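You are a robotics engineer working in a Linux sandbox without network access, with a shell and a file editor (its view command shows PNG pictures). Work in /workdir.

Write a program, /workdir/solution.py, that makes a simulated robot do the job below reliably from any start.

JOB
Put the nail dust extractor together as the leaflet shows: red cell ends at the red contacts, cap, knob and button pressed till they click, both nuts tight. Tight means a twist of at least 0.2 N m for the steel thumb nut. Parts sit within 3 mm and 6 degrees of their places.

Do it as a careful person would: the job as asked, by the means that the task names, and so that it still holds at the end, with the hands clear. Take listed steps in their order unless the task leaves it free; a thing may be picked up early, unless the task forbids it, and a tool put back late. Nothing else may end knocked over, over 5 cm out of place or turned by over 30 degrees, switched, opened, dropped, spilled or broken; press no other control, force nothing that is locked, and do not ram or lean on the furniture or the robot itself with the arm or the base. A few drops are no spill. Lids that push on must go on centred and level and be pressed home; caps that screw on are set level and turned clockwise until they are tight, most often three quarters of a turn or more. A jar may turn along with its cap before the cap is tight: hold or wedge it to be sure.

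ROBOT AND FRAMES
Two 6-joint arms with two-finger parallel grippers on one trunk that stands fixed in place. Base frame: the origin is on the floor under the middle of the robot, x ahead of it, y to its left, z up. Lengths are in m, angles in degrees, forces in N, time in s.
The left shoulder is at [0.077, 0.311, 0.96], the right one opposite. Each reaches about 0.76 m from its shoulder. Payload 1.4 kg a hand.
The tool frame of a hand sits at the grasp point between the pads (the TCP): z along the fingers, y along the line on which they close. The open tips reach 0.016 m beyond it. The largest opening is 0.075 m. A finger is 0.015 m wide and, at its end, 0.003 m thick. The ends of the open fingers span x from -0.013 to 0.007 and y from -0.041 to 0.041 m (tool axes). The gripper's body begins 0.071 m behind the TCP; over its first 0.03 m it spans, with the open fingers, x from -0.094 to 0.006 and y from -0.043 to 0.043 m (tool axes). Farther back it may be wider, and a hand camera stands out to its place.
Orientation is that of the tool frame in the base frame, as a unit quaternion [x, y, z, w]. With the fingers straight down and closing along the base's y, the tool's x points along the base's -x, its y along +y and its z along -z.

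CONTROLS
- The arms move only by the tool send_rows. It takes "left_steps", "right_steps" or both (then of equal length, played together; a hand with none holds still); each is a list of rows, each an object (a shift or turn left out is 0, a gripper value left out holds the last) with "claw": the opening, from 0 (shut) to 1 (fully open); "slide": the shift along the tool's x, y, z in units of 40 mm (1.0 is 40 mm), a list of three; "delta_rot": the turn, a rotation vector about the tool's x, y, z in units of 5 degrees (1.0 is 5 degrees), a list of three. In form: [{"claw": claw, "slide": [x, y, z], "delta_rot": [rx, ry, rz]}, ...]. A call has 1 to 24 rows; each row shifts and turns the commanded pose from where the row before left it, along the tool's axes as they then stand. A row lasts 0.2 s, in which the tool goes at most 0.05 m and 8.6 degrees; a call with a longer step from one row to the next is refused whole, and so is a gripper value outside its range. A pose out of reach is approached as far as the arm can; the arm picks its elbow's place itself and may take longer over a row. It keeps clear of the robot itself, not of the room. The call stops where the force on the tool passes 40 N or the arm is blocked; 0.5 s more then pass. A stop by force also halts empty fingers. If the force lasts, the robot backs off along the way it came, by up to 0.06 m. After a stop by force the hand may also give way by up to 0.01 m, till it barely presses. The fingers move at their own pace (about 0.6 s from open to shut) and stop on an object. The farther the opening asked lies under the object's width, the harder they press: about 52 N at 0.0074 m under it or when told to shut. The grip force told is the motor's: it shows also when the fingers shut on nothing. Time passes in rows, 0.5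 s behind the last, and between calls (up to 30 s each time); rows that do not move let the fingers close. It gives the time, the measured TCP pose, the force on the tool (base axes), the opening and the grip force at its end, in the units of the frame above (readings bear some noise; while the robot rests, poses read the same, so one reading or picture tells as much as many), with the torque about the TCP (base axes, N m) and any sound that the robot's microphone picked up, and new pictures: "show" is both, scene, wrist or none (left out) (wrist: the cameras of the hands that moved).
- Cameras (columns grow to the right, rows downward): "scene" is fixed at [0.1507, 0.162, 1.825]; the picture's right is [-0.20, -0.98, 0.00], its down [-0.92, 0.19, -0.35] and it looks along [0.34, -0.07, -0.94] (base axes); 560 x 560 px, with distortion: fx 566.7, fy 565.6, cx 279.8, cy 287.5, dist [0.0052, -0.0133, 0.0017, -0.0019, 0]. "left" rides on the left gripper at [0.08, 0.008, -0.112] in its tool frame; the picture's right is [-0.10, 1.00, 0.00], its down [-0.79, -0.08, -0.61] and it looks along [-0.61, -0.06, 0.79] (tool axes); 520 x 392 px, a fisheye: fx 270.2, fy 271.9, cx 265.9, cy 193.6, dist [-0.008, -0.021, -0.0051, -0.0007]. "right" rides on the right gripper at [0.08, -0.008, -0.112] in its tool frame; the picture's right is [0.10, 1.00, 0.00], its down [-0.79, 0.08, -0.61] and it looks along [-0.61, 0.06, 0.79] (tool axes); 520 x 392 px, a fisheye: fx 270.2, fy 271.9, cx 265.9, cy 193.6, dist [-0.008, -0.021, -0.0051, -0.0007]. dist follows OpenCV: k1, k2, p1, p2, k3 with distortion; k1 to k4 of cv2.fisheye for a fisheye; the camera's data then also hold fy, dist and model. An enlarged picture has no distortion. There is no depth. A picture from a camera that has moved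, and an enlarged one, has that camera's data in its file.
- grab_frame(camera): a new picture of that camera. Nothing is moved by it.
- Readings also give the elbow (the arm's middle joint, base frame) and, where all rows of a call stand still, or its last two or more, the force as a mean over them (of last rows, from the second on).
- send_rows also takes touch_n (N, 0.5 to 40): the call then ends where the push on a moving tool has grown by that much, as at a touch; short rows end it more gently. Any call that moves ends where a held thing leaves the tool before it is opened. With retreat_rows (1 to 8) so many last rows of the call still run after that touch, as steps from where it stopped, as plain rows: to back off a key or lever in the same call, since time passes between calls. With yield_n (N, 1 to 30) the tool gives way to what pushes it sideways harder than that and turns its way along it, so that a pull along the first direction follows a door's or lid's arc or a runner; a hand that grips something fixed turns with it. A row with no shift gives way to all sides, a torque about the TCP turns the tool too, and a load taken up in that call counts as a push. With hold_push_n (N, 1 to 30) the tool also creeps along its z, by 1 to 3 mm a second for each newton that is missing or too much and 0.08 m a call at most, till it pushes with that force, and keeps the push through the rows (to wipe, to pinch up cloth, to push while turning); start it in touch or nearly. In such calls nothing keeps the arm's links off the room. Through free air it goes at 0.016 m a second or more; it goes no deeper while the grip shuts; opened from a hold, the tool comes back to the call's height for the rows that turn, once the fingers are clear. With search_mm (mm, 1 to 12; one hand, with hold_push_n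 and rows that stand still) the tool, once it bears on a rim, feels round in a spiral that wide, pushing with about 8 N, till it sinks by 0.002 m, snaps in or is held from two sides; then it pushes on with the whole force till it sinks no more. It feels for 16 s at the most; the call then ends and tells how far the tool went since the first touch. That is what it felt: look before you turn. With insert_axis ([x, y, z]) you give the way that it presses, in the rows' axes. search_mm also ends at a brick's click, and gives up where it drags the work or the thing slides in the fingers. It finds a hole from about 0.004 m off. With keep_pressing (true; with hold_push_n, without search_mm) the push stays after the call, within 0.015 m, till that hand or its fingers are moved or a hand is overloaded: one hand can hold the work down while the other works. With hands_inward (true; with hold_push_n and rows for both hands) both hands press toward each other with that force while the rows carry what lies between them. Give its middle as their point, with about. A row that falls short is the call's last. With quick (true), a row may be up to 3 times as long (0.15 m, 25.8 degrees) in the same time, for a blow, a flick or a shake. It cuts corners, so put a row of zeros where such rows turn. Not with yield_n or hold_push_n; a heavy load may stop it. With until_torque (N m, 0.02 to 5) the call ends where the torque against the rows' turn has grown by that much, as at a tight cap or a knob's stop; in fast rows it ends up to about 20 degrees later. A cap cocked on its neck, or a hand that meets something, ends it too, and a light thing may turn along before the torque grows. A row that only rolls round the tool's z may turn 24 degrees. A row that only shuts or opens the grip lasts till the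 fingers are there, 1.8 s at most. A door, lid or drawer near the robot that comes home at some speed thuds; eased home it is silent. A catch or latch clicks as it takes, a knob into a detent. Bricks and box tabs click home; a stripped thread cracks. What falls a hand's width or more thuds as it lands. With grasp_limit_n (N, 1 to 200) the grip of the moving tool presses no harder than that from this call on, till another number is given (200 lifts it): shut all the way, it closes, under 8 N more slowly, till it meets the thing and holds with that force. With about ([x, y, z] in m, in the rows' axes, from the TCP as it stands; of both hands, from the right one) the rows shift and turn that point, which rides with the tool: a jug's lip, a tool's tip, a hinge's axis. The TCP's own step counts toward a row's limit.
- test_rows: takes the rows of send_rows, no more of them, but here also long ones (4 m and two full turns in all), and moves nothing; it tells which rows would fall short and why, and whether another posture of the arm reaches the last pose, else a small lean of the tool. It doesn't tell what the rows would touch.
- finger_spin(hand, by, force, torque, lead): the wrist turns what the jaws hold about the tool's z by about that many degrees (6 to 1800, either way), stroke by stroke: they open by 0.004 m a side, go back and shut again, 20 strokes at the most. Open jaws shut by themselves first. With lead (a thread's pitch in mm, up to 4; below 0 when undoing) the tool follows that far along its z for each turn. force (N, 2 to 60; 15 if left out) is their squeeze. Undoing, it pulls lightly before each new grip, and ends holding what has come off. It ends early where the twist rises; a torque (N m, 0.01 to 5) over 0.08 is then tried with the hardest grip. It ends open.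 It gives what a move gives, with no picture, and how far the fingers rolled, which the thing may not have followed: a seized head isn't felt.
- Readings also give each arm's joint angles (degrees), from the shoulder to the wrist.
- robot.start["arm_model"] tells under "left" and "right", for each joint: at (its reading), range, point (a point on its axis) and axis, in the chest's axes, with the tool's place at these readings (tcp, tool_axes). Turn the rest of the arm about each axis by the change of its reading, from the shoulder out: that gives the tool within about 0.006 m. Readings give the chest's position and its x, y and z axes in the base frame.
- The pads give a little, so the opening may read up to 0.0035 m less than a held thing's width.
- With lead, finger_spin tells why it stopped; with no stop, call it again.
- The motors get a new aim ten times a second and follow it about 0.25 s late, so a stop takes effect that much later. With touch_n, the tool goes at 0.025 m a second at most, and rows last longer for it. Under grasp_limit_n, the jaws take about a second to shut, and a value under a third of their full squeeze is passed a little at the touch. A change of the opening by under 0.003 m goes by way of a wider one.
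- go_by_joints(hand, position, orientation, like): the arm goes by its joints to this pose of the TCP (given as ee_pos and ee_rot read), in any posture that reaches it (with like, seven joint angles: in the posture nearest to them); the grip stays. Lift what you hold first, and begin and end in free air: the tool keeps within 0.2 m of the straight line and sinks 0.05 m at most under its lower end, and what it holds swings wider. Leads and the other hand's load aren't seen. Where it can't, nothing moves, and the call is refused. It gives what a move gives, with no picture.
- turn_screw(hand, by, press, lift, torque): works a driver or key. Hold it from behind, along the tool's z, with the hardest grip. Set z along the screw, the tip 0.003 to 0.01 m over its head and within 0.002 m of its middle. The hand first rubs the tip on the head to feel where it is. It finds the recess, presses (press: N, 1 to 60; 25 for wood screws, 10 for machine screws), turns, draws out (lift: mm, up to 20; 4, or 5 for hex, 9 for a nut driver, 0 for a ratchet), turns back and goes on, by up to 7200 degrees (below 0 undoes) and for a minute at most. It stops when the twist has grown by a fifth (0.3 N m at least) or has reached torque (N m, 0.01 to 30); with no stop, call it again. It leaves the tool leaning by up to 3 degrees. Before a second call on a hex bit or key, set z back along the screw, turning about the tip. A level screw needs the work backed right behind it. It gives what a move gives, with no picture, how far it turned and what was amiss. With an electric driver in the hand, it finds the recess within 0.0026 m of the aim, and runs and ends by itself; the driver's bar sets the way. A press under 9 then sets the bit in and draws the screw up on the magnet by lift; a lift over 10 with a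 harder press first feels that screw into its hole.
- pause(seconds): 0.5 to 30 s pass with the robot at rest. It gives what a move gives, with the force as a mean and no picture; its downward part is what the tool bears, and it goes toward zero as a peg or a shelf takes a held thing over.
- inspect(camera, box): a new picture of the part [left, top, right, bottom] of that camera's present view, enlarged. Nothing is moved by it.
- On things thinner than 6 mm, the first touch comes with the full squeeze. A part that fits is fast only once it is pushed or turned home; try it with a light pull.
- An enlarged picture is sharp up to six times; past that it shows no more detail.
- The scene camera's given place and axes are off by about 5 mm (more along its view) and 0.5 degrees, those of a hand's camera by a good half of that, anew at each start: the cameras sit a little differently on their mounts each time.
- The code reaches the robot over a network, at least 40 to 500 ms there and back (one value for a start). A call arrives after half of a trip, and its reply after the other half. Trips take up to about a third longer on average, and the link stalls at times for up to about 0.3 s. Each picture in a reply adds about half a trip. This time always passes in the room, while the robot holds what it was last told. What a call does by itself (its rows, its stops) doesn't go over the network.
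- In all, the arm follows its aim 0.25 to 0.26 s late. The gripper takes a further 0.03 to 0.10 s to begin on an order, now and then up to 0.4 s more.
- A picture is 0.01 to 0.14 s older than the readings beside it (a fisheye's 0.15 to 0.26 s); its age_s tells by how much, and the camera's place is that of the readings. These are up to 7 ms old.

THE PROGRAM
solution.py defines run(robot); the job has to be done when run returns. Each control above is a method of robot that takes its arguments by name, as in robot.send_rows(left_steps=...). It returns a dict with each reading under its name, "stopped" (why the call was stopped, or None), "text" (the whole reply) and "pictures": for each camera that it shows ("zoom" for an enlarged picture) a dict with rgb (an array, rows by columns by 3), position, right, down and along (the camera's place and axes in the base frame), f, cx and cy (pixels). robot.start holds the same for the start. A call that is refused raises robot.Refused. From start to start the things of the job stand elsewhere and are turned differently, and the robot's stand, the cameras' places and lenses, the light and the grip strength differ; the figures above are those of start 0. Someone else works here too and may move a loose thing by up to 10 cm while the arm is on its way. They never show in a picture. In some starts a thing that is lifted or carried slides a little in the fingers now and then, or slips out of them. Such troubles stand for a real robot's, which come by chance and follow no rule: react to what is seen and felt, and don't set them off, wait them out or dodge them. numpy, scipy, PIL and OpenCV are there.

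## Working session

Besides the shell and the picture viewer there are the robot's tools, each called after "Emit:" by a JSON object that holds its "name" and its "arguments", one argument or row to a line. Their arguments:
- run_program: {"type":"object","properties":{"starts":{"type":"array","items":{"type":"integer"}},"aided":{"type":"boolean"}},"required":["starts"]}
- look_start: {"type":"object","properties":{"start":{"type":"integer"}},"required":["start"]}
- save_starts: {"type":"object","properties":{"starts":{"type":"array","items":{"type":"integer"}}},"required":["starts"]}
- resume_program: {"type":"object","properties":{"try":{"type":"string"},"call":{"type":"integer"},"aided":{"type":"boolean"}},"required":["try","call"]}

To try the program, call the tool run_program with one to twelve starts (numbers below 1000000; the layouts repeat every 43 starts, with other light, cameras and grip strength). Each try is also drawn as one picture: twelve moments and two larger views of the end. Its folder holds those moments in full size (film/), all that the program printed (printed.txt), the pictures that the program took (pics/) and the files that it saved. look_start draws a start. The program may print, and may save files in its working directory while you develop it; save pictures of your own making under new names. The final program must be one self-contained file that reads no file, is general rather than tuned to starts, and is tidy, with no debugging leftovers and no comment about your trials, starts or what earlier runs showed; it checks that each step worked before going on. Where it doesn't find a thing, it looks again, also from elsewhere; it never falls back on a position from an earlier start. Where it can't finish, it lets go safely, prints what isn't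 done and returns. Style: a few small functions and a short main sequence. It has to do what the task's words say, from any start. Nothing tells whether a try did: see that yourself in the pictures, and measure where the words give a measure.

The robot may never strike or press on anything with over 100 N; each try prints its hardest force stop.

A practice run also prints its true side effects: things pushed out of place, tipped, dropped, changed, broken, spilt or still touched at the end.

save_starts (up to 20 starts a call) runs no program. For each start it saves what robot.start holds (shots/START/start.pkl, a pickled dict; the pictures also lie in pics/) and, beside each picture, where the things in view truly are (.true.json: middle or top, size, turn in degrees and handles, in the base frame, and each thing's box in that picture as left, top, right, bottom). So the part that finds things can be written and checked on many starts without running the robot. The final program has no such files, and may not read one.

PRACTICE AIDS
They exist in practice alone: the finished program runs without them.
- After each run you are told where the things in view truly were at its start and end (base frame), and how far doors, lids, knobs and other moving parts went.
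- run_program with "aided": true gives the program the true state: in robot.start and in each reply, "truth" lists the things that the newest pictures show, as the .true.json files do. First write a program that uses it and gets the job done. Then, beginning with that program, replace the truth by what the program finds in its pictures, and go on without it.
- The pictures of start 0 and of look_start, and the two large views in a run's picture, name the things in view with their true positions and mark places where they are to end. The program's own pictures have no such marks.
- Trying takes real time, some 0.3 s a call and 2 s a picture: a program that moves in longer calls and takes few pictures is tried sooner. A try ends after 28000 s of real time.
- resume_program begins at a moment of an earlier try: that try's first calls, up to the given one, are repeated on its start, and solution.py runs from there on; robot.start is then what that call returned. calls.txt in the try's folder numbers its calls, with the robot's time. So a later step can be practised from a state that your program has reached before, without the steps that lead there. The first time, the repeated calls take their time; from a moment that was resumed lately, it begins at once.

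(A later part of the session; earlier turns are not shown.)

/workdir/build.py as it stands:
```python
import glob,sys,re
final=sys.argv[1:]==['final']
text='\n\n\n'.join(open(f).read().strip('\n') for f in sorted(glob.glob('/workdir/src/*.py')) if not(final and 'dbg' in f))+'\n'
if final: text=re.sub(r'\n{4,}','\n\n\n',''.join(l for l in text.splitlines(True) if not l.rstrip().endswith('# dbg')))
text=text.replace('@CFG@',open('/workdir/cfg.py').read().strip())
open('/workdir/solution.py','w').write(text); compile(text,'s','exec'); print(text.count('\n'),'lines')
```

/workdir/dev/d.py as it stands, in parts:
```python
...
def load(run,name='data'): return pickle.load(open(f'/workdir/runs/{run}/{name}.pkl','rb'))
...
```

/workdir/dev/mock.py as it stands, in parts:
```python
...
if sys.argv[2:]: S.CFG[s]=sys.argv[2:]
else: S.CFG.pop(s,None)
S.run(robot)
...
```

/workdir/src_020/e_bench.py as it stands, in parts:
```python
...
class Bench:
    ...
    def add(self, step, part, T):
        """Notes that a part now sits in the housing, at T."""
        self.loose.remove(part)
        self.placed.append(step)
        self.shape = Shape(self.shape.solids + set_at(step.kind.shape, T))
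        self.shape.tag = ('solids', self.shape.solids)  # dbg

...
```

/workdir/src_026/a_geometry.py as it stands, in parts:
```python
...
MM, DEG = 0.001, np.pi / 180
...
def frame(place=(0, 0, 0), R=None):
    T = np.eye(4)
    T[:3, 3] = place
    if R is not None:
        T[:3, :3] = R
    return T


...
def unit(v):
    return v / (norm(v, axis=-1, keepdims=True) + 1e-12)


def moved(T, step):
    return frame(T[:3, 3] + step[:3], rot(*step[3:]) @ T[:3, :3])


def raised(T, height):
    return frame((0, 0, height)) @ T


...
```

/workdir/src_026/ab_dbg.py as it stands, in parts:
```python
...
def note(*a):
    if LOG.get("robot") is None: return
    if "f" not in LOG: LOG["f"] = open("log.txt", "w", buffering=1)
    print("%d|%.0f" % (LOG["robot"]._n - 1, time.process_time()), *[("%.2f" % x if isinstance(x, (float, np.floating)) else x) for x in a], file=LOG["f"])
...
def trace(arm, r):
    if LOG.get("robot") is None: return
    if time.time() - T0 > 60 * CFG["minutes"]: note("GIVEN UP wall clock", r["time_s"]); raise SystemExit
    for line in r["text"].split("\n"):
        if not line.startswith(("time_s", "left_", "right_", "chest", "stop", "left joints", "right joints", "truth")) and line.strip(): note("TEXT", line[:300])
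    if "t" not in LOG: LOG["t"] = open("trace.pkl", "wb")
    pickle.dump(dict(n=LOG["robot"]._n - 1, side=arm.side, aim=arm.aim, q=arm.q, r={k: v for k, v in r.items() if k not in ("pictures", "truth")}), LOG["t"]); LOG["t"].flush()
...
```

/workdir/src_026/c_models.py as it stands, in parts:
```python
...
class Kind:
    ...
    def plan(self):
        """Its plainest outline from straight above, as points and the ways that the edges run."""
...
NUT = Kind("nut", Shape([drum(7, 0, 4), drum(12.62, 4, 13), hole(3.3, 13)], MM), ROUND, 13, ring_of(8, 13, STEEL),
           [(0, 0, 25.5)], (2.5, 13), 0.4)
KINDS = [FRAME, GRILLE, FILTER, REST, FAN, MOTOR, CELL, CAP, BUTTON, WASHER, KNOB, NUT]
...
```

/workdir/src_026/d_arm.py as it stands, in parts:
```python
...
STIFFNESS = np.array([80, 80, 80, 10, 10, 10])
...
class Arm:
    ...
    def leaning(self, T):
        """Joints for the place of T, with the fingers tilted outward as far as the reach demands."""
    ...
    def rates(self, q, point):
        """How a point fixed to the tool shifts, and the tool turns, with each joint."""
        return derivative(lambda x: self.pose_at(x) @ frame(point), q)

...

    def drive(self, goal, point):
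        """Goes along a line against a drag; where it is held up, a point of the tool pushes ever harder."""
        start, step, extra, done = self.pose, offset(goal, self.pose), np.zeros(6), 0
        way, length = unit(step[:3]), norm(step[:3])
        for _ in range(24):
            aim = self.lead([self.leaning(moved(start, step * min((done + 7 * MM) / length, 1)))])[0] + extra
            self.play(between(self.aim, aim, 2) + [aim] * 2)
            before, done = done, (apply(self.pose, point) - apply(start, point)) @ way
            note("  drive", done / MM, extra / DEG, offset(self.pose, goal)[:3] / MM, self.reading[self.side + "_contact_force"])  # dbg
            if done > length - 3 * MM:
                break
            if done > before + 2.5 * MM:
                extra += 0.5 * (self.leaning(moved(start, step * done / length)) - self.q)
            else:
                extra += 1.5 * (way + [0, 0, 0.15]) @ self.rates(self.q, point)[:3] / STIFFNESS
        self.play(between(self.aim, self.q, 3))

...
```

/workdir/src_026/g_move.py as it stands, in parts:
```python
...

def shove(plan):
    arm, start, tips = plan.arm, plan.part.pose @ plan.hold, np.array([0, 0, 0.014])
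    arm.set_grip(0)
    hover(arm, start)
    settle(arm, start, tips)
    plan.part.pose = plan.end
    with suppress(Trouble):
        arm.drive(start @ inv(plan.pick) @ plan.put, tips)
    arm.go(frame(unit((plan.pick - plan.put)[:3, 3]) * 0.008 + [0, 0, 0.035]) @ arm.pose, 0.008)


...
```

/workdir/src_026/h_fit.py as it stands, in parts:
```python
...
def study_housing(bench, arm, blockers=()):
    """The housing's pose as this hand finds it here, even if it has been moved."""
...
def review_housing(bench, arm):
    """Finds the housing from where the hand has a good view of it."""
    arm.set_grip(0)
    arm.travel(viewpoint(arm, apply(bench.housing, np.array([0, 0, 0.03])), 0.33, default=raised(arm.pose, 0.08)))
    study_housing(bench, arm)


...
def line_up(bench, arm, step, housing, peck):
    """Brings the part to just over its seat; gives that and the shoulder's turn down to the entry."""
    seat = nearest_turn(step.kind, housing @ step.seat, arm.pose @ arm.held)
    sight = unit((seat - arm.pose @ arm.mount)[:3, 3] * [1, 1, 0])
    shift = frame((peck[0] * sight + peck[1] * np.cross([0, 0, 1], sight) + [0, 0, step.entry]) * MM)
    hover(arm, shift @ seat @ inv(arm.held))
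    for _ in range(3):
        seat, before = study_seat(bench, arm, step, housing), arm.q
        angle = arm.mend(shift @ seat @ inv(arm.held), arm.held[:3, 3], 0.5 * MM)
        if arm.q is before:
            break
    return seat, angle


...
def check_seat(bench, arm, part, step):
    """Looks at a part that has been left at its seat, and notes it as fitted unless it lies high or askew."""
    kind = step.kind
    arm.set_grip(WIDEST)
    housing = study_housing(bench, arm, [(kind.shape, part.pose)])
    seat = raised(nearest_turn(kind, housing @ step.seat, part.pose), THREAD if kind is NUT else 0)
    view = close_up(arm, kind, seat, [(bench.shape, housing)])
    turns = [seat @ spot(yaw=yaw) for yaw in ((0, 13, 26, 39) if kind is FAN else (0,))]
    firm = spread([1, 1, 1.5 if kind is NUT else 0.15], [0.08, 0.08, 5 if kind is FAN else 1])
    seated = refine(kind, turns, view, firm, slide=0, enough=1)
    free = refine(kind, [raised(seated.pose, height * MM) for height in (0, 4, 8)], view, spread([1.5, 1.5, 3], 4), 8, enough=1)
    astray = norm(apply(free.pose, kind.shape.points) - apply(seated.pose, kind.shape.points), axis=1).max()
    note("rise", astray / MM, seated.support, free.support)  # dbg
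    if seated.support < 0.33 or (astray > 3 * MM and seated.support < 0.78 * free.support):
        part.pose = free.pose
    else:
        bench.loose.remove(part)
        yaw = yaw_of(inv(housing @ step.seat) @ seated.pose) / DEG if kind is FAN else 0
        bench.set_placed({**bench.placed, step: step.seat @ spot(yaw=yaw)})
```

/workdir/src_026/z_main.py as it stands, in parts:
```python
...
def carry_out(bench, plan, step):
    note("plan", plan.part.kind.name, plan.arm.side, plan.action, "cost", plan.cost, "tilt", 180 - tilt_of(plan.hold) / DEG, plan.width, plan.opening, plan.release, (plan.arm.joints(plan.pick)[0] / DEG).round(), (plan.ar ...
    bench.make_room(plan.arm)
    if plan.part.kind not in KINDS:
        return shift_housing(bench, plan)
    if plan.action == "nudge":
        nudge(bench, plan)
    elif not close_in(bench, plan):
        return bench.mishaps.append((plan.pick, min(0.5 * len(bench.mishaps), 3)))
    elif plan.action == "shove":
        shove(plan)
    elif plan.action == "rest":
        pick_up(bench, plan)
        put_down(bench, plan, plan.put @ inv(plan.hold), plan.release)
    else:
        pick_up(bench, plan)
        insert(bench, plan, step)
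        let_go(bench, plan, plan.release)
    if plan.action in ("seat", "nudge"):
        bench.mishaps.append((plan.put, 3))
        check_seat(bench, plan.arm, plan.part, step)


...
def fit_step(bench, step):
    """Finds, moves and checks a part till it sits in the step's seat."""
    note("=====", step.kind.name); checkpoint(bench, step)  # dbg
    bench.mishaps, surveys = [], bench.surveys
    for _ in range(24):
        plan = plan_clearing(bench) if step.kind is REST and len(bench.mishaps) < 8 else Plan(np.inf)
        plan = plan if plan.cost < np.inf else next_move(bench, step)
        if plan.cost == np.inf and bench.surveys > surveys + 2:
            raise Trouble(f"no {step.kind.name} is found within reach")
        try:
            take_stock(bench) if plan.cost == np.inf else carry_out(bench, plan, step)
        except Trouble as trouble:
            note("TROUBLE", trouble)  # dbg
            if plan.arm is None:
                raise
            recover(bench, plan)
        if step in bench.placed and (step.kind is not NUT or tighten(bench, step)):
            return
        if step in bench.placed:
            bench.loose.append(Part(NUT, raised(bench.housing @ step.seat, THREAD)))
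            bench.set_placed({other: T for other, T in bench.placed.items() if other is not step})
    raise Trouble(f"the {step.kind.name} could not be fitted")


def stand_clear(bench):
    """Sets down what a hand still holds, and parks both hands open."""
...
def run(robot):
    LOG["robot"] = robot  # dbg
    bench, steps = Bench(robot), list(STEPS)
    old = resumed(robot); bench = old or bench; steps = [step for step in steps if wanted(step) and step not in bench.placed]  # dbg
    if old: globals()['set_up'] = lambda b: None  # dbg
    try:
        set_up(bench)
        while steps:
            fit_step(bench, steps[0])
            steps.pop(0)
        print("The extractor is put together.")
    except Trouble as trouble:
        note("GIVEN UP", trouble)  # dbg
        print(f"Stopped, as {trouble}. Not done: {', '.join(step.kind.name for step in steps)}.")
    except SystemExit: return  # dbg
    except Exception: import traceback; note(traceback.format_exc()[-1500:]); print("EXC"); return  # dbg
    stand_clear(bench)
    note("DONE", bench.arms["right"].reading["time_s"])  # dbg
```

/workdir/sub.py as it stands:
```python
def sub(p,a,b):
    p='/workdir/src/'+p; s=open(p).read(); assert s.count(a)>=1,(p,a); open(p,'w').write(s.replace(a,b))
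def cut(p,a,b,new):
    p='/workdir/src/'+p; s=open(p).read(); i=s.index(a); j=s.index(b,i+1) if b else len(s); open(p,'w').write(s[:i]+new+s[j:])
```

```bash
cd /workdir; cat > /tmp/e.py <<'E'
from sub import sub, cut
sub('d_arm.py','''    def drive(self, goal, point):
        """Goes along a line against a drag; where it is held up, a point of the tool pushes ever harder."""''','''    def drive(self, goal, point, most):
        """Goes along a line against a drag; where it is held up, a point of the tool pushes ever harder, up to a force."""''')
sub('d_arm.py','''            if done > length - 3 * MM:
                break
            if done > before + 2.5 * MM:
                extra += 0.5 * (self.leaning(moved(start, step * done / length)) - self.q)
            else:
                extra += 1.5 * (way + [0, 0, 0.15]) @ self.rates(self.q, point)[:3] / STIFFNESS
''','''            moving = done > before + 2.5 * MM
            if done > length - (3 * MM if moving else max(length - 0.024, 3 * MM)) or most < 0:
                break
            if moving:
                extra += 0.5 * (self.leaning(moved(start, step * done / length)) - self.q)
            else:
                extra, most = extra + 1.5 * (way + [0, 0, 0.15]) @ self.rates(self.q, point)[:3] / STIFFNESS, most - 1.5
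''')
sub('g_move.py','''def shove(plan):''','''def shove(plan, force=6):''')
sub('g_move.py','''@ plan.put, tips)''','''@ plan.put, tips, force)''')
sub('h_fit.py','''        shove(plan)
    finally''','''        shove(plan, 25)
    finally''')
sub('h_fit.py','''    sight = unit((seat - arm.pose @ arm.mount)[:3, 3] * [1, 1, 0])
    shift = frame((peck[0] * sight +''','''    ray = (seat - arm.pose @ arm.mount)[:3, 3]
    sight, slant = unit(ray * [1, 1, 0]), norm(ray[:2]) / abs(ray[2])
    glare = np.clip(1.2 * slant - 0.9, 0, 1.9) if step.kind is NUT else 0  # seen at a slant, a nut looks so many mm nearer
    shift = frame(((peck[0] - glare) * sight +''')
sub('h_fit.py','''default=raised(arm.pose, 0.08)))
    study_housing(bench, arm)
''','''default=raised(arm.pose, 0.08)))
    return study_housing(bench, arm)
''')
sub('h_fit.py','''    housing = study_housing(bench, arm, [(kind.shape, part.pose)])
    seat = raised(nearest''','''    try:
        housing = study_housing(bench, arm, [(kind.shape, part.pose)])
    except Trouble:
        housing = review_housing(bench, arm)
    seat = raised(nearest''')
sub('z_main.py','''    if plan.part.kind not in KINDS:
''','''    if np.trace(bench.calibration.cov[:2, :2]) > 0.02 ** 2:
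        return review_housing(bench, plan.arm)
    if plan.part.kind not in KINDS:
''')
sub('z_main.py','''            note("TROUBLE", trouble)  # dbg
            if plan.arm is None:
                raise
''','''            note("TROUBLE", trouble)  # dbg
            if plan.arm is None:
                raise
            print(f"The {step.kind.name} needs another try: {trouble}.")
''')
E
PYTHONPATH=. python /tmp/e.py; python build.py; cd dev; export OPENBLAS_NUM_THREADS=1; cat q1.py | head -40; grep -h "drive" ../runs/026_start{91,110,115,123,107,118,119}/log.txt | cut -c1-60 | awk '{printf "%s:%s ", $1,$3} END{print ""}'; python - <<'E'
import json,glob
for f in glob.glob('/workdir/shots/28/pics/*scene*.true.json'):
    d=json.load(open(f)); d=d if isinstance(d,list) else d.get('things',d)
    for t in d: print(t['name'],t.get('centre'),t.get('yaw'),t.get('tilt'))
E
```

```text
2278 lines
from tr import *
from lay import layout
from types import SimpleNamespace as NS
def fake(s,seed=0):
    st=pickle.load(open(f'/workdir/shots/{s}/start.pkl','rb')); b=Bench(NS(start=st)); h,P=layout(s)
    b.calibration.housing=spot(h['centre'][0]*1e3,h['centre'][1]*1e3,746,h['yaw']+90)
    pic=st['pictures']['scene']; v=View(pic,camera_pose(pic)); b.mat=spot_mat(v,b.housing); b.mat[:3,:3]=rot(z=yaw_of(b.mat)); b.mat[2,3]=MAT_TOP
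    b.home=b.housing; b.surroundings=spot_surroundings(v,b.mat)
    rng=np.random.default_rng(s*100+seed)
    for side in SIGN: b.calibration.errors[side][:6]=rng.normal(0,1.8*DEG,6)
    for t in P:
        if t['name'] in NAMES:
            k=NAMES[t['name']]; c=np.array(t['centre'])*1e3
            T=spot(c[0],c[1],c[2]-t['size'][2]*500,t['yaw']+(0 if k is CELL else 90))
            lv=b.level(apply(T,k.shape.points*[.9,.9,0])); T[2,3]=lv.max()
            b.loose.append(Part(k,T))
    return b
if __name__=='__main__':
  for s in map(int,sys.argv[1:]):
    b=fake(s); out=[]; t0=time.process_time()
    for step in STEPS:
        if not any(p.kind is step.kind for p in b.loose): b.loose.append(Part(step.kind,next(free_spots(b,Part(step.kind,np.eye(4))))))
        tag=''; t1=time.process_time()
        for k in range(6):
            pl=next_move(b,step)
            if pl.cost==np.inf: tag+=' FAIL'; break
            tag+=' %s%.0f%s%d'%(pl.action[:2],pl.cost,pl.arm.side[0],round(180-tilt_of(pl.pick)/DEG))
            if pl.action!='shove' and norm(offset(nearest_turn(step.kind,pl.part.pose,pl.pick@inv(pl.hold)),pl.pick@inv(pl.hold))[3:])>.1: tag+='K'
            if pl.action=='seat': break
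            if pl.part.kind not in KINDS: b.calibration.housing=pl.end; tag+='H'+str((offset(pl.end,b.home)*U)[[0,1,5]].round())
            pl.part.pose=pl.end if pl.action=='shove' else pl.put@inv(pl.hold)
        if k or pl.cost>4 or 'FAIL' in tag: out.append('%s:%s(%.0fs)'%(step.kind.name[:3],tag,time.process_time()-t1))
        b.loose.remove(pl.part or [p for p in b.loose if p.kind is step.kind][0]); b.set_placed({**b.placed,step:step.seat})
    print(s,'%.0fs'%(time.process_time()-t0),' | '.join(out),flush=True)
581|123:10.64 582|123:13.37 643|133:6.48 644|133:12.42 845|157:9.20 846|157:11.28 847|157:11.20 848|157:12.42 849|157:15.43 850|157:15.59 851|157:18.86 852|157:23.55 853|157:28.85 854|157:33.42 855|157:36.88 856|157:37.11 857|157:46.21 571|123:8.28 572|123:11.30 573|123:12.81 324|82:9.07 325|82:19.56 326|82:28.12 327|82:36.01 328|82:42.80 329|82:47.59 330|82:48.03 552|111:7.75 553|111:16.13 554|111:23.80 555|111:30.54 556|111:38.81 557|111:46.09 558|111:52.37 791|234:8.48 792|234:15.86 793|234:24.85 794|234:31.50 795|234:39.96 796|234:47.78 928|221:4.39 929|221:4.91 930|221:6.43 931|221:7.28 932|221:9.46 933|221:12.42 934|221:14.35 935|221:17.52 936|221:20.54 937|221:22.87 938|221:28.14 939|221:53.19 642|167:9.88 643|167:20.36 785|184:8.81 786|184:9.95 787|184:11.98 788|184:13.39 789|184:14.55 790|184:20.32 791|184:21.44 792|184:29.62 793|184:42.95 
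extractor housing [0.574, -0.032, 0.798] -90.0 0
fan motor [0.41, 0.076, 0.768] 74.0 14
fan wheel [0.488, 0.34, 0.755] -62.0 0
battery cell [0.534, -0.289, 0.753] -66.0 0
battery cell [0.388, -0.179, 0.747] -96.0 0
wrist rest [0.492, -0.39, 0.767] -159.0 0
filter frame [0.638, 0.18, 0.756] -90.0 0
pleated filter [0.788, 0.402, 0.748] -27.0 0
pleated filter [0.693, -0.468, 0.751] 20.0 3
copper grille [0.636, -0.246, 0.758] -90.0 0
rubber washer [0.398, 0.024, 0.744] 80.0 0
rubber washer [0.382, -0.096, 0.744] 101.0 0
yellow fan cap [0.528, 0.175, 0.752] -109.0 0
speed knob [0.485, 0.136, 0.754] 90.0 0
power button [0.396, 0.153, 0.747] -153.0 0
steel thumb nut [0.51, -0.167, 0.752] 90.0 0
```

```bash
cd /workdir; cat > /tmp/e.py <<'E'
from sub import sub, cut
sub('d_arm.py','''            if done > length - (3 * MM if moving else max(length - 0.024, 3 * MM)) or most < 0:''','''            if done > length - 3 * MM or not moving and (done > 0.028 or most <= 0):''')
E
PYTHONPATH=. python /tmp/e.py; python build.py final; grep -n "note(\|keep(\|LOG\|CFG\|dbg\|tell(\|trace(self\|\.tag\|sys\.\|open(" solution.py; python -m pyflakes solution.py 2>&1 | head; python - <<'E'
import ast,re,builtins,symtable
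src=open('/workdir/solution.py').read(); t=ast.parse(src)
top=set()
for n in ast.walk(t):
    if isinstance(n,(ast.FunctionDef,ast.ClassDef)): top.add(n.name)
for n in t.body:
    if isinstance(n,(ast.Import,ast.ImportFrom)): top|={a.asname or a.name for a in n.names}
    if isinstance(n,ast.Assign): top|={x.id for tg in n.targets for x in ast.walk(tg) if isinstance(x,ast.Name)}
print('unused',[n for n in top if len(re.findall(r'\b'+n+r'\b',src))<2 and not n.startswith('__')])
def walk(s):
    for y in s.get_symbols():
        if y.is_global() and y.is_referenced() and y.get_name() not in top and not hasattr(builtins,y.get_name()): print('undefined',y.get_name(),s.get_name())
        if s.get_type()=='function' and y.is_local() and not y.is_referenced() and y.get_name()!='_' and not any(y.get_name() in [z.get_name() for z in c.get_symbols()] or any(y.get_name() in [z.get_name() for z in d.get_symbols()] for d in c.get_children()) for c in s.get_children()): print('unused local',y.get_name(),s.get_name())
    for c in s.get_children(): walk(c)
walk(symtable.symtable(src,'s','exec'))
print(max(map(len,src.split('\n'))))
E
head -22 solution.py; tail -n 50 solution.py
```

```text
2155 lines
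python3.13: No module named pyflakes
unused []
undefined side top
undefined sign top
undefined s top
undefined x top
undefined z top
undefined yaw top
undefined shift top
undefined y top
unused local T derivative
unused local opening body_gap
unused local at box
unused local signs box
unused local at drum
unused local ring drum
unused local x rim
unused local y rim
unused local inner_x rim
unused local inner_y rim
unused local z0 rim
unused local z1 rim
unused local at rim
unused local self hides
unused local eye hides
unused local eye outline
unused local .0 genexpr
unused local .0 genexpr
unused local .0 genexpr
unused local .0 genexpr
unused local shape search
unused local chart search
unused local most search
unused local blade fan_solids
unused local a rest_solids
unused local corners rest_solids
unused local .0 genexpr
unused local .0 genexpr
unused local .0 genexpr
unused local s gripper_shape
unused local r ring_of
unused local z ring_of
unused local colour ring_of
unused local z ends_of
unused local colour ends_of
unused local T set_at
unused local .0 genexpr
unused local .0 genexpr
unused local .0 genexpr
unused local cov fit_part
unused local slide fit_part
unused local widths fit_part
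unused local place on_its_side
unused local scored examine
unused local .0 genexpr
unused local .0 genexpr
unused local .0 genexpr
unused local .0 genexpr
unused local a between
unused local b between
unused local .0 genexpr
unused local self line
unused local swerve line
unused local .0 genexpr
unused local .0 genexpr
unused local self headroom
unused local .0 genexpr
unused local .0 genexpr
unused local .0 genexpr
unused local z spot_surroundings
unused local .0 genexpr
unused local .0 genexpr
unused local .0 genexpr
unused local .0 genexpr
unused local .0 genexpr
unused local .0 genexpr
unused local .0 genexpr
unused local .0 genexpr
unused local .0 genexpr
unused local .0 genexpr
unused local .0 genexpr
unused local .0 genexpr
unused local .0 genexpr
unused local .0 genexpr
unused local .0 genexpr
unused local .0 genexpr
unused local .0 genexpr
unused local .0 genexpr
unused local .0 genexpr
unused local axis study_hold
unused local bench press_in
unused local bench hold_over
unused local bench start_thread
unused local hold runs
unused local limit runs
unused local .0 genexpr
unused local start arc
unused local centre arc
unused local trouble tighten
unused local .0 genexpr
unused local .0 genexpr
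137
"""Assembles the nail dust extractor.

Shape models are fitted to the edges in the hand cameras' pictures. The housing doubles as the
target on which the arms are calibrated. Poses are 4 x 4 matrices in m; models are written in mm.
"""
from collections import namedtuple
from contextlib import suppress
from copy import copy
from dataclasses import dataclass
from functools import cached_property, lru_cache
from itertools import islice, product, takewhile

import cv2
import numpy as np
from numpy.linalg import inv, norm
from scipy.spatial.transform import Rotation

MM, DEG = 0.001, np.pi / 180


class Trouble(Exception):
    """A step has not worked."""


def fit_step(bench, step):
    """Finds, moves and checks a part till it sits in the step's seat."""
    bench.mishaps, surveys = [], bench.surveys
    for _ in range(24):
        plan = plan_clearing(bench) if step.kind is REST and len(bench.mishaps) < 8 else Plan(np.inf)
        plan = plan if plan.cost < np.inf else next_move(bench, step)
        if plan.cost == np.inf and bench.surveys > surveys + 2:
            raise Trouble(f"no {step.kind.name} is found within reach")
        try:
            take_stock(bench) if plan.cost == np.inf else carry_out(bench, plan, step)
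        except Trouble as trouble:
            if plan.arm is None:
                raise
            print(f"The {step.kind.name} needs another try: {trouble}.")
            recover(bench, plan)
        if step in bench.placed and (step.kind is not NUT or tighten(bench, step)):
            return
        if step in bench.placed:
            bench.loose.append(Part(NUT, raised(bench.housing @ step.seat, THREAD)))
            bench.set_placed({other: T for other, T in bench.placed.items() if other is not step})
    raise Trouble(f"the {step.kind.name} could not be fitted")


def stand_clear(bench):
    """Sets down what a hand still holds, and parks both hands open."""
    for arm in bench.arms.values():
        with suppress(Trouble):
            if arm.load:
                lower(arm, MAT_TOP)
        with suppress(Trouble):
            if arm.load:
                arm.load = None
                arm.set_grip(arm.opening + 12)
            arm.travel(park_pose(arm))
            arm.set_grip(WIDEST)


def run(robot):
    bench, steps = Bench(robot), list(STEPS)
    try:
        set_up(bench)
        while steps:
            fit_step(bench, steps[0])
            steps.pop(0)
        print("The extractor is put together.")
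    except Trouble as trouble:
        print(f"Stopped, as {trouble}. Not done: {', '.join(step.kind.name for step in steps)}.")
    stand_clear(bench)
```

```bash
cd /workdir; cat > /tmp/e.py <<'E'
from sub import sub, cut
sub('i_nut.py','''            note("TROUBLE", trouble)  # dbg
''','''            note("TROUBLE", trouble)  # dbg
            print(f"A stroke has failed: {trouble}.")
''')
sub('z_main.py','''    except Trouble as trouble:
        note("GIVEN UP", trouble)  # dbg
''','''    except SystemExit: return  # dbg
    except Exception as trouble:
        import traceback; note("GIVEN UP", trouble, traceback.format_exc()[-1500:])  # dbg
''')
cut('z_main.py','''    except SystemExit: return  # dbg
    except Exception: import''','    stand_clear(bench)\n    note("DONE"','')
E
PYTHONPATH=. python /tmp/e.py; tail -n 18 src/z_main.py; python build.py final; cd dev; export OPENBLAS_NUM_THREADS=1; sed -i 's/^else: S.CFG.pop(s,None)/elif hasattr(S,"CFG"): S.CFG.pop(s,None)/' mock.py; (timeout 200 python mock.py 5 > /tmp/m5.txt 2>&1 &) ; timeout 200 python mock.py 41 2>&1 | tail; sleep 8; cat /tmp/m5.txt | tail
```

```text
def run(robot):
    LOG["robot"] = robot  # dbg
    bench, steps = Bench(robot), list(STEPS)
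    old = resumed(robot); bench = old or bench; steps = [step for step in steps if wanted(step) and step not in bench.placed]  # dbg
    if old: globals()['set_up'] = lambda b: None  # dbg
    try:
        set_up(bench)
        while steps:
            fit_step(bench, steps[0])
            steps.pop(0)
        print("The extractor is put together.")
    except SystemExit: return  # dbg
    except Exception as trouble:
        import traceback; note("GIVEN UP", trouble, traceback.format_exc()[-1500:])  # dbg
        print(f"Stopped, as {trouble}. Not done: {', '.join(step.kind.name for step in steps)}.")
    stand_clear(bench)
    note("DONE", bench.arms["right"].reading["time_s"])  # dbg
2156 lines
grep: log.txt: No such file or directory
grep: log.txt: No such file or directory
The extractor is put together.
41 sim 1260 s 707 calls, cpu 50
grep: log.txt: No such file or directory
grep: log.txt: No such file or directory
The extractor is put together.
5 sim 1374 s 774 calls, cpu 22
```

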